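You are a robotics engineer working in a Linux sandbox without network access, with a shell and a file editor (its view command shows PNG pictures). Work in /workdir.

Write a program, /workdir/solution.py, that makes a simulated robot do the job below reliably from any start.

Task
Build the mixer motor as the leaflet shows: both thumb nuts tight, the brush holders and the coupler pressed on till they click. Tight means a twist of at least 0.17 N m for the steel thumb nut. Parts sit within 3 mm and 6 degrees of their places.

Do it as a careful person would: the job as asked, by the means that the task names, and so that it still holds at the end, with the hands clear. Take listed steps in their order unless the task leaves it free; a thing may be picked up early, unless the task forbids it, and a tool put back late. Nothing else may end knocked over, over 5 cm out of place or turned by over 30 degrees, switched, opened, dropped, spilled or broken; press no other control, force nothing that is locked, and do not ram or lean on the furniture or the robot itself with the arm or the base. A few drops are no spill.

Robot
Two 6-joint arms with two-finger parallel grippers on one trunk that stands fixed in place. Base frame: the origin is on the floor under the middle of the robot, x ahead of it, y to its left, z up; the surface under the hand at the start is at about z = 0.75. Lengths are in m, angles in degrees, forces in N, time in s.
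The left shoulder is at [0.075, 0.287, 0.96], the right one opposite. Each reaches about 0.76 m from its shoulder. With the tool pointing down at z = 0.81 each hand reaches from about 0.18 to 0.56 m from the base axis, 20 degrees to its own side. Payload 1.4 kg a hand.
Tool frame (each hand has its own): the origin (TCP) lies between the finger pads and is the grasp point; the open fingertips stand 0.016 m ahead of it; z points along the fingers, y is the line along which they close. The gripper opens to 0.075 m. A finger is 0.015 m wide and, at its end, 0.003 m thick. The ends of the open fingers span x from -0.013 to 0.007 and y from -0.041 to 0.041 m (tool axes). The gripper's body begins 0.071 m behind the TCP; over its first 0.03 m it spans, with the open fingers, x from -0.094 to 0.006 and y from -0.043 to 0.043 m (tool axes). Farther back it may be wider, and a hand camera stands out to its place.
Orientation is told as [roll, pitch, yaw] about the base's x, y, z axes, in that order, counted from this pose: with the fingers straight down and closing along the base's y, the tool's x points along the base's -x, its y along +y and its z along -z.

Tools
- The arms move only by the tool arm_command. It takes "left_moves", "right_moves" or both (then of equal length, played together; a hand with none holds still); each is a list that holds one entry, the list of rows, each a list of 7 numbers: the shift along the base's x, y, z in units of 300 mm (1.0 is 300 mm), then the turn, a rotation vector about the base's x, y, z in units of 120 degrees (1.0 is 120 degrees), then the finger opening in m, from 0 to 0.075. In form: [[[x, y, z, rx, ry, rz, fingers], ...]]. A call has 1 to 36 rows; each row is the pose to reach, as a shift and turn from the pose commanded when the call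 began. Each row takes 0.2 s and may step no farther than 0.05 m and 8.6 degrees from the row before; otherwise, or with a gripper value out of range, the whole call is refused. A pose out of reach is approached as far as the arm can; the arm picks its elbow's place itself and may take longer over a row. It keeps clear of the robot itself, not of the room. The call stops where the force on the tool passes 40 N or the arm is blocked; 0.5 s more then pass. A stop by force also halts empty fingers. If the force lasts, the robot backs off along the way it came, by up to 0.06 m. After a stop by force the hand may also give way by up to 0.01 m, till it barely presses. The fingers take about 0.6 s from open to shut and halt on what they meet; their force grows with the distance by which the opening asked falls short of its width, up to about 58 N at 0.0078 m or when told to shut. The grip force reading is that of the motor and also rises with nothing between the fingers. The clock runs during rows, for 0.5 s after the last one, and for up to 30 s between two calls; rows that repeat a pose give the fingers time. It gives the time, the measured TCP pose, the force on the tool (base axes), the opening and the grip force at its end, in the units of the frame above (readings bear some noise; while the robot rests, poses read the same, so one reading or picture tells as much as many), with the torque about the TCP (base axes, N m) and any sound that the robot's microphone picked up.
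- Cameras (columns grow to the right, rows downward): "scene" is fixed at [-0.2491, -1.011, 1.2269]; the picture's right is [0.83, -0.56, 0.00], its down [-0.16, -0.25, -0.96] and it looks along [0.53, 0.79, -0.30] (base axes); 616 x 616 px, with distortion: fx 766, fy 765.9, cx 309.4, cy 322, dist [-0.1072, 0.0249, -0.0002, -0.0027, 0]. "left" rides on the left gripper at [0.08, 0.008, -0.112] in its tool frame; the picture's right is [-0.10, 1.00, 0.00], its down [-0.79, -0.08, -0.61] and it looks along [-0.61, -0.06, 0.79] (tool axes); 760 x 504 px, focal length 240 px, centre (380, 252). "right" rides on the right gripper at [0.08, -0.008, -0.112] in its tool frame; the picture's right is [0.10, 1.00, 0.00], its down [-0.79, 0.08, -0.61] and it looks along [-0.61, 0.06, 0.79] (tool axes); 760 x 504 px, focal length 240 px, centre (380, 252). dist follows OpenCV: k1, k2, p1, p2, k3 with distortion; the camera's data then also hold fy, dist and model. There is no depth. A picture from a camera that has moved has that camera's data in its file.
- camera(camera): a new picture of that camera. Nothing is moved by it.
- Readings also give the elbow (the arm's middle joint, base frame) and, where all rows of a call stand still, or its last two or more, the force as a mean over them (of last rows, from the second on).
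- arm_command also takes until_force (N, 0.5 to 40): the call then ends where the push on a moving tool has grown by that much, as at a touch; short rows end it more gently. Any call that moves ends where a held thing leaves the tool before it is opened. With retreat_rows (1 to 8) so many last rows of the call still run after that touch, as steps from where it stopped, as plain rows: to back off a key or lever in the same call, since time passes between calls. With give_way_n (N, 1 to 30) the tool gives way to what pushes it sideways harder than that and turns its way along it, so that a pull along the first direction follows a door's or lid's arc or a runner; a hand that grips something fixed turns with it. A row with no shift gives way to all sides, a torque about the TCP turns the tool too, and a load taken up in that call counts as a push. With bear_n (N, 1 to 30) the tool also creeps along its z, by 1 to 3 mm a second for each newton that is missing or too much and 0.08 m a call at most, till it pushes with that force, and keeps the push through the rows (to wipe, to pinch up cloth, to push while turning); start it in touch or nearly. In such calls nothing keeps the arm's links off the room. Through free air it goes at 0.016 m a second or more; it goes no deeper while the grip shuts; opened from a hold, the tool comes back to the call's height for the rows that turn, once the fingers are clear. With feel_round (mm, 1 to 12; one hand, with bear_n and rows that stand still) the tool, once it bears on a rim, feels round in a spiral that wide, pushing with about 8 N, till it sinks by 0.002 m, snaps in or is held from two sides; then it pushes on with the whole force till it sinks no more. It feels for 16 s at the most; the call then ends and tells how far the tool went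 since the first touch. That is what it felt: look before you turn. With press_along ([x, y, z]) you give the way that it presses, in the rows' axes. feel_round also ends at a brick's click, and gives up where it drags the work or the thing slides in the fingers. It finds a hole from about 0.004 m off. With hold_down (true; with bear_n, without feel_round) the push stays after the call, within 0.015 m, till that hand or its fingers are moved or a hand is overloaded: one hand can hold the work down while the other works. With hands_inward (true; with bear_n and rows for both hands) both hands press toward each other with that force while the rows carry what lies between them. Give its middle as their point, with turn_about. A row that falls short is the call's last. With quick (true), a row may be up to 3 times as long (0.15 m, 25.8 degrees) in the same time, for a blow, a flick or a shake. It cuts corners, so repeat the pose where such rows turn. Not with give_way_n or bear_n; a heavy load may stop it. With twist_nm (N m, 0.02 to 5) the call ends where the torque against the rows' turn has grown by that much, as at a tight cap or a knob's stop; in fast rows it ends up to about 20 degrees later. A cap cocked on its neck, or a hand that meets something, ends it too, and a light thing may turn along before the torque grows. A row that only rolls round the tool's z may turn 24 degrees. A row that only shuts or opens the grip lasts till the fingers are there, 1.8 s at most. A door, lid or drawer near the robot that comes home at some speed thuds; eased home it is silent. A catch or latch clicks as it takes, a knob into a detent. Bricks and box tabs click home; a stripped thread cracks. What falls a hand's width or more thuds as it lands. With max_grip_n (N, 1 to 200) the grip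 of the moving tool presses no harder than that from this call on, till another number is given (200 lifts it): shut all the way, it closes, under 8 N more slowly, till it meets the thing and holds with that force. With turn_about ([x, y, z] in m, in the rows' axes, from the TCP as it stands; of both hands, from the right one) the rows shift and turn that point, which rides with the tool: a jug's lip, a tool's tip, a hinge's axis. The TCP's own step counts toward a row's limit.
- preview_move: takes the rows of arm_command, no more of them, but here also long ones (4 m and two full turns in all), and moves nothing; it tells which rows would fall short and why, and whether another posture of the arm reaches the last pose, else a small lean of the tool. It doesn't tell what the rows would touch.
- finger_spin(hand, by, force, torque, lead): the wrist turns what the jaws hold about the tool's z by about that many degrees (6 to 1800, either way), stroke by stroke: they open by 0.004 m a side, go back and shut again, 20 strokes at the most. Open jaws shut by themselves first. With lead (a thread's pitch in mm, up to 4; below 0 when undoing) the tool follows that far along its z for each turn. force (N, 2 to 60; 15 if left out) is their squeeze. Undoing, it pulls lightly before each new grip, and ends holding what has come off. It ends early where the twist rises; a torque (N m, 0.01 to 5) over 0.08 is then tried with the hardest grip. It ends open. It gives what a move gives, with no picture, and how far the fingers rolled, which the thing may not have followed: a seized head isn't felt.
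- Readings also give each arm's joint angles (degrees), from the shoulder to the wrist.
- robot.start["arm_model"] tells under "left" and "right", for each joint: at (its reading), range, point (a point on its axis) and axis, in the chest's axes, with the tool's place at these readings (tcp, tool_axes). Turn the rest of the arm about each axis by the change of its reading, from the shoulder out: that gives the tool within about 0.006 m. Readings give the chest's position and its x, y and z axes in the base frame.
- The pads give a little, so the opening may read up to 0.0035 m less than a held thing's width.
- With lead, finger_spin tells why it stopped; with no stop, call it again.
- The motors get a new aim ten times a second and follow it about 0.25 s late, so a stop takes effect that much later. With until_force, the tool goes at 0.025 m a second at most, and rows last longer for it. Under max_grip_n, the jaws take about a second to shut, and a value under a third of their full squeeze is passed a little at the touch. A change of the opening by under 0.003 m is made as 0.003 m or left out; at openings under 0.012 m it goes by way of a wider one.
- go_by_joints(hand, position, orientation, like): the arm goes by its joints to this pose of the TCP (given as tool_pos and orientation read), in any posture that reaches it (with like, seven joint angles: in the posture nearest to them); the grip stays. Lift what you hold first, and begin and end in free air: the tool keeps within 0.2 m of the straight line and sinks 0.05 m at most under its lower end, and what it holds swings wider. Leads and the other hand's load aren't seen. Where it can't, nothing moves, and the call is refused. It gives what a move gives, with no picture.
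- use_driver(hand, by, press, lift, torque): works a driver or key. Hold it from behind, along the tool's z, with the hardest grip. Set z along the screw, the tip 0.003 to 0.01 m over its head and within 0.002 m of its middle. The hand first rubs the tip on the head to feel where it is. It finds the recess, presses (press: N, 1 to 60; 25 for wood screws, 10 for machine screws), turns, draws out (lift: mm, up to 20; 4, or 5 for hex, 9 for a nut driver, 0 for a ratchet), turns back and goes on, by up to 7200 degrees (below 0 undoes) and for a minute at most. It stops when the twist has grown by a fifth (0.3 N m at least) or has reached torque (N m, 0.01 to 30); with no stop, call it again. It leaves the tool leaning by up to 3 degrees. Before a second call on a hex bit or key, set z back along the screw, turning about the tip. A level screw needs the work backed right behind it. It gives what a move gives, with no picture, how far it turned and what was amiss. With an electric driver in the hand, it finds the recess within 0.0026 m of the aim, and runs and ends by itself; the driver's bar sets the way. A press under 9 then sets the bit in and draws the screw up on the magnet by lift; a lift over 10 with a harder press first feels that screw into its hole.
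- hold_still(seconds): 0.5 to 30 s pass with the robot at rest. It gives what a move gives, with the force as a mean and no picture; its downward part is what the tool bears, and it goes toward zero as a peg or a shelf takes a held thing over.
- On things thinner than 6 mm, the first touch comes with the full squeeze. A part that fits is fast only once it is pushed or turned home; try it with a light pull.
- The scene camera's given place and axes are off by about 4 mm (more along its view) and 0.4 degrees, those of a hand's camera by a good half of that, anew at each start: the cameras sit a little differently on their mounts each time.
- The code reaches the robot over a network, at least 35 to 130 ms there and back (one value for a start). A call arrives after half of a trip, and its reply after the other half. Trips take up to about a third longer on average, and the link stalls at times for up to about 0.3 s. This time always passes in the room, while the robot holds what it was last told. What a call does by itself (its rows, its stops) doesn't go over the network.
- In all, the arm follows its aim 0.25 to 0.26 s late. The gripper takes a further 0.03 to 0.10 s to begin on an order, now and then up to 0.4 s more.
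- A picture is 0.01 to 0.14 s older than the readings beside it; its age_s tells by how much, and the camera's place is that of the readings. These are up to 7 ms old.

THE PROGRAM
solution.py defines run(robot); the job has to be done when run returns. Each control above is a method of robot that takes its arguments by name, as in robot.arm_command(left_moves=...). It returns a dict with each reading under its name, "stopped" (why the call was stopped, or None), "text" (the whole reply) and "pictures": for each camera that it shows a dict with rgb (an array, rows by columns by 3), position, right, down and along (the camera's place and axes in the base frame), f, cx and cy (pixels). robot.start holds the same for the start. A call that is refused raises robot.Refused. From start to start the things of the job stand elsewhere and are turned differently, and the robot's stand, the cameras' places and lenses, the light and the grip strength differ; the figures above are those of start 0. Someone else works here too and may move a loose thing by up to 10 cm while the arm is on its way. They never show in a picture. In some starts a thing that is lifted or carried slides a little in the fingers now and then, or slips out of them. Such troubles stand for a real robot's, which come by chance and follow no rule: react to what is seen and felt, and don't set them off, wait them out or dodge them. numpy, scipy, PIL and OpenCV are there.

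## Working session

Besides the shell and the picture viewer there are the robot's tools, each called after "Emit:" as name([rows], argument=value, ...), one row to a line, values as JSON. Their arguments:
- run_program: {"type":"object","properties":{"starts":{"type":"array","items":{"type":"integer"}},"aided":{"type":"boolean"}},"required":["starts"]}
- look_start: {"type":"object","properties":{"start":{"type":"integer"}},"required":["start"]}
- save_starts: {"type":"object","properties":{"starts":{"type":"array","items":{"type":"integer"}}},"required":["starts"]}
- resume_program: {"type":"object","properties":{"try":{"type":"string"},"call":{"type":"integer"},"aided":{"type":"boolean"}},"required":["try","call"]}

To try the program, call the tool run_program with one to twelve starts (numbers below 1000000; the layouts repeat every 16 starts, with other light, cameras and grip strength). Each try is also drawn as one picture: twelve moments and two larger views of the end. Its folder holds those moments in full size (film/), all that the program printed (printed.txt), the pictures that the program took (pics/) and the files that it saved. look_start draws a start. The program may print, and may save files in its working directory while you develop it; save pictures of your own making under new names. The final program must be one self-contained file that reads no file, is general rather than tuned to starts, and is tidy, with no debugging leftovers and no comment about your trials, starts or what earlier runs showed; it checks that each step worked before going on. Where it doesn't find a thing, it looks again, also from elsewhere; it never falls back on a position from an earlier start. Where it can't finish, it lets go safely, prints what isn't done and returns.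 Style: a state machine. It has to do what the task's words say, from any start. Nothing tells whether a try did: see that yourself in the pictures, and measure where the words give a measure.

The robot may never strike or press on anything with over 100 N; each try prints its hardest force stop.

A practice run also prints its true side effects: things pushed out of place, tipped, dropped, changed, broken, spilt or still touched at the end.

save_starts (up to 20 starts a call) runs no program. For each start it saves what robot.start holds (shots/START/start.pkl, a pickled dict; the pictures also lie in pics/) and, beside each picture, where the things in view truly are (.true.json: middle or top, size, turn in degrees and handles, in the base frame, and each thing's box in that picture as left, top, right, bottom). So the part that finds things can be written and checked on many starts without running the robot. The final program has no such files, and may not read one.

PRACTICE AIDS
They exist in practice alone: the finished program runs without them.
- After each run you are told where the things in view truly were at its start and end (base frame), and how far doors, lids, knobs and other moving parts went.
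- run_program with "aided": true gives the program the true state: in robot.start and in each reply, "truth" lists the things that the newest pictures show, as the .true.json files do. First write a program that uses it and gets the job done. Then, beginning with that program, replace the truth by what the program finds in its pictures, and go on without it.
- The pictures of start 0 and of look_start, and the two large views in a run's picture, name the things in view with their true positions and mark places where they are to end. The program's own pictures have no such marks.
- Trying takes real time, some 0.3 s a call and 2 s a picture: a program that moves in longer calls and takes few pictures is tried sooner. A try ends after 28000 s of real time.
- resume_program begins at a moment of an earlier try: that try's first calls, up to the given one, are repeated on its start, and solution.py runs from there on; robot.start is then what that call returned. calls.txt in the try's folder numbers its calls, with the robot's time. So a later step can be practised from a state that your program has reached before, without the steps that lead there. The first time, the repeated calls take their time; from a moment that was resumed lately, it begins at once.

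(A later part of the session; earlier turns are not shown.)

View /tmp/a.png

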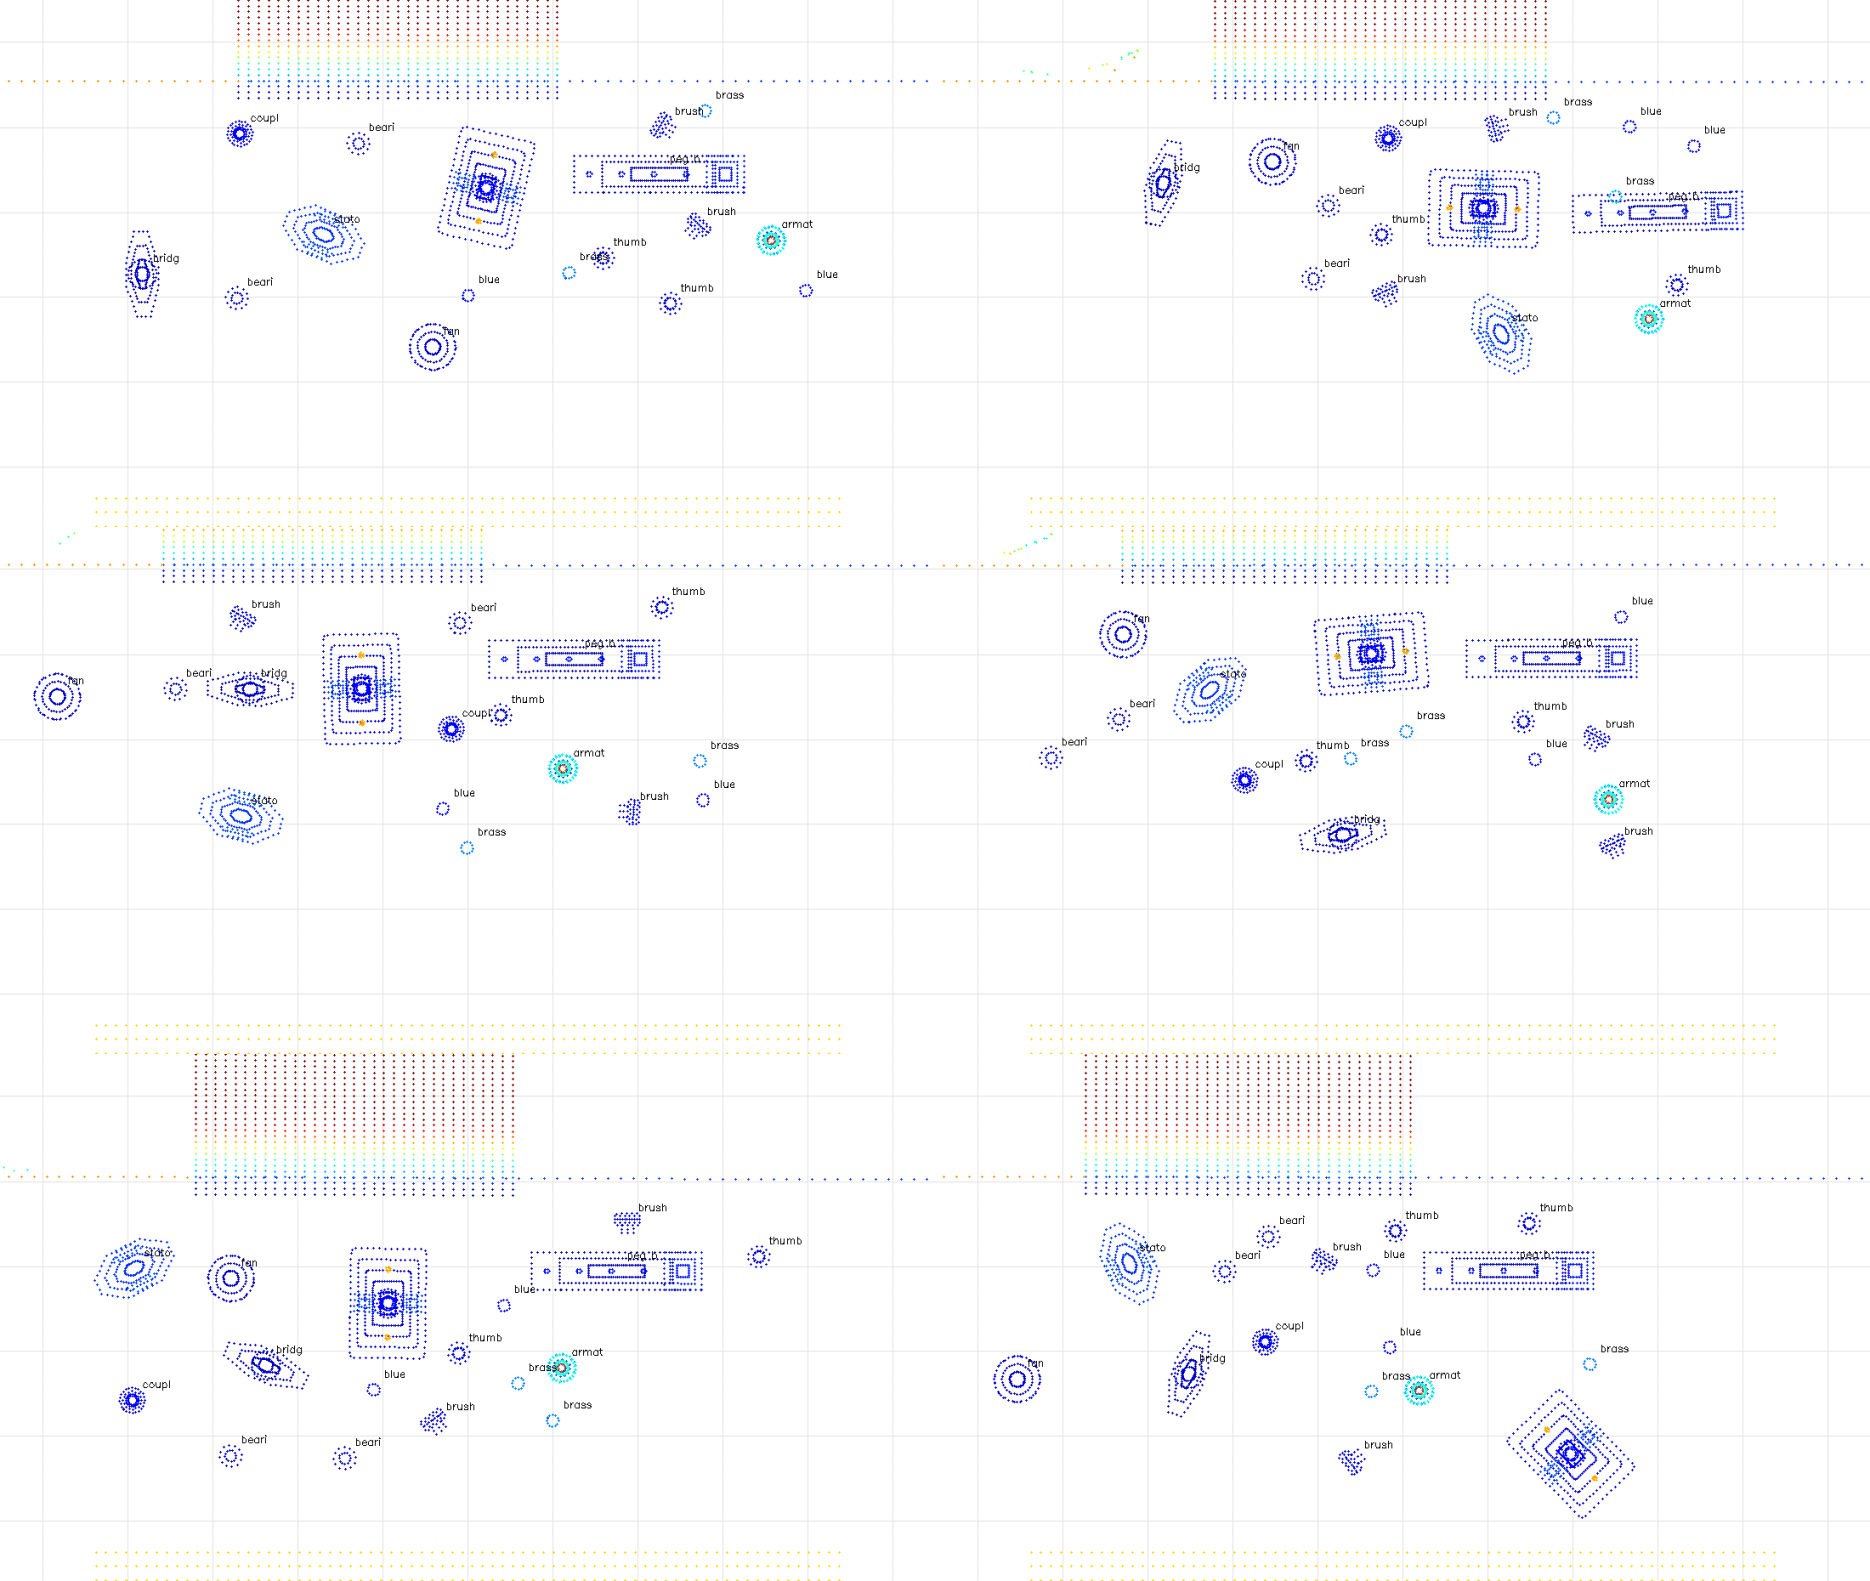

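```bash
cd /workdir; wc -l src/*.py dev/*.py
```

```text
    90 src/a_geometry.py
   118 src/b_shape.py
   157 src/c_catalog.py
   130 src/d_arm.py
   122 src/e_view.py
   112 src/f_calibrate.py
   147 src/g_fit.py
   149 src/h_find.py
   131 src/i_hand.py
   139 src/j_world.py
   162 src/k_plan.py
   309 src/l_job.py
     5 dev/build.py
    13 dev/cfg.py
    49 dev/collect.py
    37 dev/dims.py
     2 dev/ed.py
    27 dev/gt.py
   100 dev/harness.py
    25 dev/layouts.py
   113 dev/lib.py
    87 dev/meas.py
    10 dev/mkworlds.py
    52 dev/model_test.py
    61 dev/off.py
    64 dev/sfm.py
    26 dev/t1.py
    11 dev/t10.py
     3 dev/t11.py
    17 dev/t12.py
     2 dev/t13.py
    11 dev/t2.py
    18 dev/t3.py
    19 dev/t4.py
     9 dev/t5.py
    14 dev/t6.py
     9 dev/t7.py
     7 dev/t8.py
    27 dev/t9.py
    15 dev/tile.py
  2599 total
```

```bash
cd /workdir; cat src/a_*.py src/b_*.py src/c_*.py src/d_*.py
```

```text
from dataclasses import dataclass
from enum import Enum, auto
from functools import cached_property, lru_cache
from itertools import product

import cv2
import numpy as np
from scipy import sparse
from scipy.sparse.csgraph import connected_components
from scipy.spatial import ConvexHull, cKDTree
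from scipy.spatial.transform import Rotation

MM = 1e-3
UP = np.array([0.0, 0.0, 1.0])
BENCH = 0.75
STEP = np.array([MM, MM, MM, np.radians(1), np.radians(1), np.radians(1)])      # a pose step in mm and degrees


# ---------------------------------------------------------------- geometry

def pose(rotation=np.eye(3), position=(0, 0, 0)):
    T = np.zeros(np.broadcast_shapes(np.shape(rotation)[:-2], np.shape(position)[:-1]) + (4, 4))
    T[..., :3, :3], T[..., :3, 3], T[..., 3, 3] = rotation, position, 1
    return T


def turn(vector):
    return Rotation.from_rotvec(vector).as_matrix()


def turn_vector(rotation):
    return Rotation.from_matrix(rotation).as_rotvec()


def about(axis, degrees):
    c, s = np.cos(np.radians(degrees)), np.sin(np.radians(degrees))
    i, j = (("xyz".index(axis) + k) % 3 for k in (1, 2))
    R = np.tile(np.eye(3), np.shape(degrees) + (1, 1))
    R[..., i, i], R[..., i, j], R[..., j, i], R[..., j, j] = c, -s, s, c
    return R


def inverse(T):
    return np.linalg.inv(T)


def carry(T, points):
    """Points given in T's axes, in the axes that T is given in. With many T, one set of points for each."""
    origin = T[:3, 3] if T.ndim == 2 else T[..., None, :3, 3]
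    return np.asarray(points) @ np.swapaxes(T[..., :3, :3], -1, -2) + origin


def shifted(T, shift):
    return pose(T[..., :3, :3], T[..., :3, 3] + shift)


def nudged(T, step):
    """T shifted by step[:3] and turned about its own origin by step[3:]."""
    return pose(turn(step[..., 3:]) @ T[..., :3, :3], T[..., :3, 3] + step[..., :3])


def gap(A, B):
    """The step that nudges A to B."""
    turning = turn_vector(B[..., :3, :3] @ np.swapaxes(A[..., :3, :3], -1, -2))
    return np.concatenate([B[..., :3, 3] - A[..., :3, 3], turning], -1)


def heading(T):
    return angle(T[..., 1, 0], T[..., 0, 0])


def angle(y, x):
    return np.degrees(np.arctan2(y, x))


def wrap(degrees, period=360):
    return (degrees + period / 2) % period - period / 2


def length(v):
    return np.linalg.norm(v, axis=-1)


def unit(v):
    return v / np.maximum(length(v), 1e-12)[..., None]


def half_spaces(points):
    """Rows [n, d] of the convex hull of points: n.p + d < 0 inside."""
    return np.unique(ConvexHull(points).equations.round(7), axis=0)


# ---------------------------------------------------------------- shapes

class Shape:
    """Edges, solids and colour marks of a thing. Built in mm, kept in m."""

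    def __init__(self, spacing=2.0):
        self.spacing = spacing
        self.points, self.tangents, self.skin = np.zeros((3, 0, 3))
        self.barrels, self.solids, self.colour, self.marks = [], [], None, None

    def _edge(self, points, tangents):
        self.points = np.vstack([self.points, points * MM])
        self.tangents = np.vstack([self.tangents, tangents])
        return self

    def line(self, a, b):
        a, b = np.array(a, float), np.array(b, float)
        n = max(1, round(length(b - a) / self.spacing))
        return self._edge(a + (b - a) * (np.arange(n)[:, None] + 0.5) / n, np.tile(unit(b - a), (n, 1)))

    def loop(self, corners, *heights):
        for z in heights:
            for a, b in zip(corners, np.roll(corners, -1, 0)):
                self.line([*a, z], [*b, z])
        return self

    def posts(self, corners, z0, z1):
        for corner in corners:
            self.line([*corner, z0], [*corner, z1])
        return self

    def circle(self, r, *heights, at=(0, 0), arc=(0, 360)):
        span = arc[1] - arc[0]
        n = max(round(12 * span / 360), round(np.radians(span) * r / self.spacing))
        a = np.radians(arc[0] + span * (np.arange(n) + 0.5) / n)
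        for z in heights:
            self._edge(np.c_[at[0] + r * np.cos(a), at[1] + r * np.sin(a), np.full(n, z)],
                       np.c_[-np.sin(a), np.cos(a), np.zeros(n)])
        return self

    def prism(self, corners, z0, z1):
        """A convex solid: it hides what lies behind it and is in the gripper's way."""
        self.solids.append(half_spaces(np.array([[*c, z] for c in corners for z in (z0, z1)]) * MM))
        middle = np.mean(corners, 0)
        rim = np.vstack([spaced(a, b, 7)[:-1] for a, b in zip(corners, np.roll(corners, -1, 0))])
        rings = int(length(rim - middle).min() / 9) + 1
        lid = np.vstack([middle + (rim - middle) * k / rings for k in range(1, rings + 1)])
        layers = [np.c_[rim, np.full(len(rim), z)] for z in spaced(z0, z1, 8)[:-1]] + [np.c_[lid, np.full(len(lid), z1)]]
        self.skin = np.vstack([self.skin] + [layer * MM for layer in layers])
        return self

    def barrel(self, r, z0, z1, at=(0, 0)):
        """An upright cylinder; its two outline edges depend on the view."""
        heights = spaced(z0, z1, min(self.spacing, (z1 - z0) / 3))[1:-1]
        self.barrels.append((np.array([[*at, z] for z in heights]) * MM, r * MM))
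        return self.prism(ring(r, 6 if r < 5 else 12, at), z0, z1)

    def paint(self, colour, corners, *heights):
        self.colour, self.marks = np.array(colour), np.array([[*c, z] for c in corners for z in heights]) * MM
        return self

    def join(self, other, T):
        """Takes in another shape, placed at T."""
        self._edge(carry(T, other.points) / MM, other.tangents @ T[:3, :3].T)
        self.skin = np.vstack([self.skin, carry(T, other.skin)])
        self.barrels += [(carry(T, centres), r) for centres, r in other.barrels]
        self.solids += [planes @ inverse(T) for planes in other.solids]
        return self

    def outline(self, eye):
        """Edge points and tangents that show from eye, in the shape's own axes."""
        points, tangents = [self.points], [self.tangents]
        for centres, r in self.barrels:
            axis = unit(centres[-1] - centres[0])
            across = np.cross(axis, eye - centres[0])
            c = r / max(length(across), r)
            for side in (1, -1):
                points.append(centres + r * (c * np.cross(unit(across), axis) + side * np.sqrt(1 - c * c) * unit(across)))
                tangents.append(np.tile(axis, (len(centres), 1)))
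        points, tangents = np.vstack(points), np.vstack(tangents)
        shown = ~hidden(eye, points, self.solids)
        return points[shown], tangents[shown]


def spaced(a, b, step):
    """Even steps from a to b, both included."""
    return np.linspace(a, b, int(np.ceil(np.linalg.norm(np.subtract(b, a)) / step)) + 1)


def ring(r, n, at=(0, 0)):
    a = np.arange(n) * 2 * np.pi / n
    return np.c_[at[0] + r * np.cos(a), at[1] + r * np.sin(a)]


def rectangle(half_x, half_y, at=(0, 0)):
    return mirrored([(half_x, half_y)]) + at


def mirrored(quarter):
    """A polygon from the corners of its first quadrant."""
    q = np.array(quarter, float)
    return np.vstack([q, q[::-1] * [-1, 1], -q, q[::-1] * [1, -1]])


def hidden(eye, points, solids, skin=0.6 * MM):
    """Which points lie behind one of the convex solids (shrunk by skin), seen from eye."""
    out = np.zeros(len(points), bool)
    for planes in solids:
        start = planes[:, :3] @ eye + planes[:, 3] + skin
        slope = (points - eye) @ planes[:, :3].T
        slope[np.abs(slope) < 1e-9] = 1e-9
        cut = -start / slope
        enter = np.where(slope < 0, cut, 0).max(1)
        leave = np.where(slope > 0, cut, 1).min(1)
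        out |= enter < np.minimum(leave, 1)
    return out


# ---------------------------------------------------------------- the parts

STUD_X, STUD_TOP, SOCKET_Y = 40, 108, 28      # mm, in the frame's axes
PLANK = 8                                     # mm, the peg board's thickness
RED, GOLD, NAVY, COPPER = (180, 93, 78), (102, 73, 34), (56, 59, 80), (168, 95, 55)
STEEL, SLATE, BLACK = (175, 171, 162), (72, 66, 61), (52, 42, 32)


def frame_shape():
    plate = mirrored([(64.3, 38.5), (62.7, 42.7), (58.5, 44.25)])
    shape = Shape(3.0).loop(plate, 2.4, 12.6).prism(plate, 0, 13.2)
    shape.spacing = 2.0
    shape.circle(17, 23.2).circle(13.2, 22.4).circle(6, 18.5).barrel(16.9, 14, 18.5).prism(ring(13, 8), 18, 18.7)
    for side in (1, -1):
        block = rectangle(9.95, 11.45, (0, side * SOCKET_Y))
        shape.loop(block, 14.2, 28.9).loop(rectangle(5.2, 7.2, (0, side * SOCKET_Y)), 29.8).prism(block, 14, 29.4)
        shape.barrel(2.87, 14, STUD_TOP - 3, (side * STUD_X, 0)).circle(1.5, STUD_TOP - 0.3, at=(side * STUD_X, 0))
        shape.prism(ring(1.5, 3, (side * STUD_X, 0)), STUD_TOP - 3, STUD_TOP)
    return shape


def bearing_shape():
    shape = Shape().circle(12.9, 0.5, 9.4).barrel(12.9, 0.3, 9.6)
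    return shape.circle(10.35, 0, 10).circle(6.9, 0, 10).circle(4.3, 0.6, 9.4).paint(RED, ring(8.6, 12), 0, 10)


def pillar_shape(height, colour):
    shape = Shape().circle(6.87, 0.6, height - 0.7).circle(3.5, 0.5, height - 0.5).barrel(6.9, 0.3, height - 0.3)
    return shape.paint(colour, ring(6.9, 12), 0.35 * height, 0.65 * height)


def holder_shape():
    body, peg = rectangle(7.3, 11.7), rectangle(4.1, 6.8)
    shape = Shape().loop(body, 9.5, 22.7).posts(body, 10.5, 21.5).prism(rectangle(7.6, 11.9), 9.2, 22.8)
    shape.loop(peg, 0.3).posts(peg, 1, 9).prism(peg, 0, 9)
    for side, (half, y) in product((1, -1), ((4.1, 14.0), (2.5, 15.4))):
        face = [(x, side * y, z) for x, z in rectangle(half, half, (0, 16.1))]
        for a, b in zip(face, face[1:] + face[:1]):
            shape.line(a, b)
    return shape.prism(rectangle(4.1, 14.2), 12, 20.2).paint(SLATE, rectangle(7.8, 6), 12, 16, 20)


def stator_shape():
    core = mirrored([(47.9, 8.9), (21.8, 27.9)])
    shape = Shape(2.5).loop(core, 6.5, 25.8).posts(core, 7, 25).prism(core, 6.3, 26.2).circle(18.25, 6.3, 26.3)
    for side in (1, -1):
        shape.circle(3.1, 6.3, 26.3, at=(side * STUD_X, 0))
        winding = [(x, side * y) for x, y in ((-18, 17), (-9, 26), (9, 26), (18, 17))]
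        shape.prism(winding, 26.2, 32).prism(winding, 1, 6.3)
    return shape


def armature_shape():
    shape = Shape().barrel(4, 2, 10).barrel(6.5, 10, 13).barrel(10, 13, 27).barrel(16, 28, 33)
    shape.barrel(17, 33.5, 54).barrel(15.4, 54, 61).barrel(6.5, 64, 73).barrel(3.95, 73, 121.5)
    shape.circle(10, 13).circle(17, 34, 54).circle(15.4, 61).circle(6.5, 73).circle(3.0, 122.7)
    return shape.paint(COPPER, ring(11, 12), 63)


def bridge_shape():
    plate = mirrored([(50, 8), (14, 19)])
    shape = Shape(2.5).loop(plate, 0.2, 6.8).prism(plate, 0, 7)
    shape.circle(16.86, 12.3).circle(13.25, 11.2).prism(ring(16.86, 12), 7, 11.3)
    for side in (1, -1):
        shape.circle(3.2, 0, 7, at=(side * STUD_X, 0))
    return shape


def nut_shape():
    shape = Shape().circle(12.5, 4.5, 13.3).circle(2.95, 0.3, 13.6).barrel(12.5, 4.5, 13.7).barrel(7, 0, 4.5)
    return shape.paint(STEEL, ring(8.6, 12), 14)


def fan_shape():
    shape = Shape().circle(27.2, 8.4).circle(8.8, 17.2).circle(4.4, 17.8).prism(ring(27, 16), 6.3, 8.4)
    shape.prism(ring(8.5, 8), 0, 17.5)
    for direction in ring(1, 12):
        shape.line([*direction * 11, 18.4], [*direction * 26, 18.4])
    shape.skin = np.vstack([shape.skin, np.c_[ring(27, 24), np.full(24, 18)] * MM])
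    return shape


def coupler_shape():
    shape = Shape().circle(14.8, 0.7, 15).barrel(14.85, 0.3, 15.3).prism(ring(11, 8), 15.3, 18)
    return shape.paint(BLACK, ring(14.85, 12), 5, 10)


def board_shape():
    plank, block = rectangle(99.7, 21.7), rectangle(21.7, 21.7, (78, 0))
    shape = Shape(3.0).loop(plank, 0.3, 7.8).prism(plank, 0, PLANK).loop(block, 21.8).prism(block, 8, 22)
    for x in (-82, -44, -6, 32):
        shape.barrel(2.7, 8, 22, (x, 0))
    return shape.circle(4.4, 22, at=(78, 0))


@dataclass(eq=False)
class Kind:
    name: str
    shape: Shape
    height: float                   # mm
    count: int = 1
    period: float = 0               # degrees after which it looks the same; 0 if it is round
    rests: tuple = ((0, 0),)        # how it can lie: turn about its y, height of its origin (mm)
    reversible: bool = False        # the same upside down

    def __post_init__(self):
        self.radius = length(self.shape.skin[:, :2]).max()
        self.middle = np.array([0, 0, self.height / 2 * MM])
        self.extent = length(self.shape.skin - self.middle).max()

    def resting(self, rest, yaw, spot):
        """Its pose with its middle over spot."""
        tip, lift = rest
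        R = about("z", yaw) @ about("y", tip)
        return pose(R, np.append(spot, BENCH + lift * MM) - (R @ self.middle) * [1, 1, 0])


FRAME = Kind("frame", frame_shape(), STUD_TOP, period=180)
BEARING = Kind("bearing", bearing_shape(), 10, 2, rests=((0, 0), (90, 13)), reversible=True)
HOLDER = Kind("brush holder", holder_shape(), 23, 2, 180, rests=((90, 7.9), (0, 0), (180, 23)))
BRASS = Kind("brass pillar", pillar_shape(38, GOLD), 38, 2, rests=((0, 0), (90, 7)), reversible=True)
STATOR = Kind("stator", stator_shape(), 33, period=180)
ARMATURE = Kind("armature", armature_shape(), 123, rests=((0, 0), (90, 17)))
BLUE = Kind("blue pillar", pillar_shape(20, NAVY), 20, 2, rests=((0, 0), (90, 7)), reversible=True)
BRIDGE = Kind("bridge", bridge_shape(), 13, period=180)
NUT = Kind("thumb nut", nut_shape(), 14, 2, rests=((0, 0), (90, 12.5), (180, 14)))
FAN = Kind("fan", fan_shape(), 18, period=30)
COUPLER = Kind("coupler", coupler_shape(), 18, rests=((0, 0), (90, 15), (180, 18)))
BOARD = Kind("peg board", board_shape(), 22, period=360)
KINDS = (FRAME, BOARD, STATOR, BRIDGE, FAN, ARMATURE, BEARING, COUPLER, HOLDER, NUT, BRASS, BLUE)


@dataclass(eq=False)
class Thing:
    kind: Kind
    pose: np.ndarray
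    rest: tuple = (0, 0)

    @property
    def settled(self):
        """Its pose, put exactly at the height and tilt of its rest."""
        return self.kind.resting(self.rest, angle(-self.pose[0, 1], self.pose[1, 1]), self.middle[:2])

    @property
    def middle(self):
        return carry(self.pose, self.kind.middle)

    @property
    def skin(self):
        return carry(self.pose, self.kind.shape.skin)

    @property
    def turns(self):
        """Whether a turn about the vertical changes its looks."""
        return self.kind.period > 0 or abs(self.pose[2, 2]) < 0.9


# ---------------------------------------------------------------- arm kinematics

SIDES = {"left": 1, "right": -1}
DOWN = np.diag([-1.0, 1.0, -1.0])       # tool axes with the fingers straight down
SHOULDER_OUT, UPPER_ARM, FOREARM, WRIST_LINK = 0.02, 0.264, 0.2523, 0.0739
WRIST_TO_TCP = np.array([0.044, 0.0, 0.1664])
WIDEST = 0.075


def arm_root(hand):
    return np.array([0.06, 0.3 * SIDES[hand], 0.96])


def tool_axes(yaw, pitch=0.0, lean=0.0):
    """Fingers down, turned by yaw; pitch lowers the hand camera, lean rolls sideways."""
    return about("z", yaw) @ about("y", -np.asarray(pitch)) @ about("x", lean) @ DOWN


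def joints_for(hand, T):
    """Swing, upper arm and forearm elevation, pitch, lean and roll in degrees. Out of reach, the arm is stretched."""
    R = T[..., :3, :3]
    wrist = T[..., :3, 3] - R @ WRIST_TO_TCP - arm_root(hand)
    swing = angle(wrist[..., 1], wrist[..., 0])
    R = about("z", -swing) @ R
    pitch = angle(R[..., 0, 2], -R[..., 2, 2])
    lean = np.degrees(np.arcsin(np.clip(R[..., 1, 2], -1, 1)))
    roll = angle(-R[..., 1, 0], R[..., 1, 1])
    out = length(wrist[..., :2]) - SHOULDER_OUT - WRIST_LINK * np.sin(np.radians(pitch))
    up = wrist[..., 2] + WRIST_LINK * np.cos(np.radians(pitch))
    span = np.hypot(out, up)
    fold = (span ** 2 + UPPER_ARM ** 2 - FOREARM ** 2) / (2 * span * UPPER_ARM)
    upper = np.arctan2(up, out) + np.arccos(np.clip(fold, -1, 1))
    fore = angle(up - UPPER_ARM * np.sin(upper), out - UPPER_ARM * np.cos(upper))
    return np.stack([swing, np.degrees(upper), fore, pitch, lean, roll], -1)


def chain(hand, q):
    """The tool pose, and the places of shoulder, elbow, forearm's end and wrist."""
    swing, upper, fore, pitch, lean, roll = np.moveaxis(q, -1, 0)
    plane = about("z", swing)
    points = [arm_root(hand) + SHOULDER_OUT * plane[..., 0]]
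    for link, elevation in ((UPPER_ARM, upper), (FOREARM, fore), (WRIST_LINK, pitch - 90)):
        points.append(points[-1] + link * (plane @ about("y", -elevation))[..., 0])
    R = tool_axes(swing, pitch, lean) @ about("z", -roll)
    return pose(R, points[-1] + R @ WRIST_TO_TCP), np.stack(points, -2)


def joint_room(hand, q):
    """Degrees left to the nearest joint limit; negative where the pose cannot be had."""
    swing, upper, fore, pitch, lean, roll = np.moveaxis(q, -1, 0)
    room = np.stack([100 - np.abs(swing), 135 - upper, (upper - fore - 8) / 2, 161 - upper + fore,
                     88 - np.abs(76.24 + fore - pitch), 88 - np.abs(lean), 118 - np.abs(roll)])
    return room.min(0)


def camera_mount(hand):
    side = SIDES[hand]
    along, right = unit(np.array([-0.08, -0.008 * side, 0.104])), unit(np.array([-0.1 * side, 1, 0]))
    return pose(np.c_[right, np.cross(along, right), along], [0.08, 0.008 * side, -0.1115])


# ---------------------------------------------------------------- the gripper's bulk (tool axes)

def finger_corners(profile):
    """The finger on the +y side, shut; it thickens from the tip to its root."""
    return np.array([(x, y, z) for x, z in profile for y in (0, np.interp(-z, [-16, 0, 55], [3, 6, 20.5]))]) * MM


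def box_corners(x0, x1, half_y, z0, z1):
    return np.array([(x, y, z) for x in (x0, x1) for y in (-half_y, half_y) for z in (z0, z1)]) * MM


FINGER = [finger_corners([(6.5, 16), (-5, 16), (-38, -20), (-38, -68), (6.5, -68), (6.5, -55)]),
          finger_corners([(-36, -18), (-96, -51), (-96, -68), (-36, -68), (-36, -55)])]
BODY = [box_corners(-94, 6, 47, -101, -68), box_corners(-75, -13, 31, -200, -100)]
CAMERA = [box_corners(72, 105, 24, -140, -106), box_corners(-15, 75, 12, -132, -114)]


def gripper_pieces(opening):
    fingers = [(piece + [0, opening / 2, 0]) * [1, side, 1] for side in (1, -1) for piece in FINGER]
    return fingers + BODY


@lru_cache(maxsize=None)
def gripper_solids(opening_mm):
    return [half_spaces(piece) for piece in gripper_pieces(opening_mm * MM)]


# ---------------------------------------------------------------- what the readings miss

class Calibration:
    """Joint offsets, sag, and the errors of an arm's root and camera mount (degrees and mm)."""

    USUAL = np.r_[np.zeros(6), 0.04, 0.04, 0.45, 0.82, 0, 0, 0.5, 0, -0.8, 0, np.zeros(6)]
    SPREAD = np.r_[0.3, 0.6, 0.7, 2.3, 1.5, 2.8, 0.015, 0.02, 0.15, 0.1,
                   0.5, 0.5, 0.9, 0.2, 0.35, 0.3, 1.7, 1.5, 2.0, 0.2, 0.2, 0.2]

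    def __init__(self, hand, values=USUAL):
        self.hand, self.values = hand, values
        anchor = pose(DOWN, [0.39, 0.3 * SIDES[hand], 0.88])        # mid-reach, where the read position is right
        q = joints_for(hand, anchor)
        self.root = (nudged(pose(position=anchor[:3, 3]), values[10:16] * STEP)
                     @ pose(position=-chain(hand, q + self.bend(q))[0][:3, 3]))
        self.mount = nudged(camera_mount(hand), values[16:22] * STEP)

    def bend(self, q):
        """By how much the true joints differ from the read ones."""
        T, points = chain(self.hand, q)
        plane = about("z", q[..., 0])
        hand_middle = T[..., :3, 3] + T[..., :3, :3] @ [-0.035, 0, -0.09]
        out = (np.concatenate([points, hand_middle[..., None, :]], -2) * plane[..., None, :, 0]).sum(-1)
        weights = np.array([0, 11.8, 8.8, 3.9, 7.8])
        loads = [-(out[..., k + 1:] - out[..., k, None]) @ weights[k + 1:] for k in range(3)]
        lean_axis = (plane @ about("y", -q[..., 3]))[..., 0]
        loads.append((np.cross(hand_middle - points[..., 3, :], -weights[-1] * UP) * lean_axis).sum(-1))
        bend = np.broadcast_to(self.values[:6], q.shape).copy()
        bend[..., 1:5] += np.stack(loads, -1) * self.values[6:10]
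        bend[..., 1:4] = np.cumsum(bend[..., 1:4], -1)
        return bend

    def tool_at(self, q):
        """The true tool pose at these read joints."""
        return self.root @ chain(self.hand, q + self.bend(q))[0]

    def joints_for(self, T):
        """The joints to be read with the tool truly at T."""
        true = joints_for(self.hand, inverse(self.root) @ T)
        return true - self.bend(true - self.bend(true))
```

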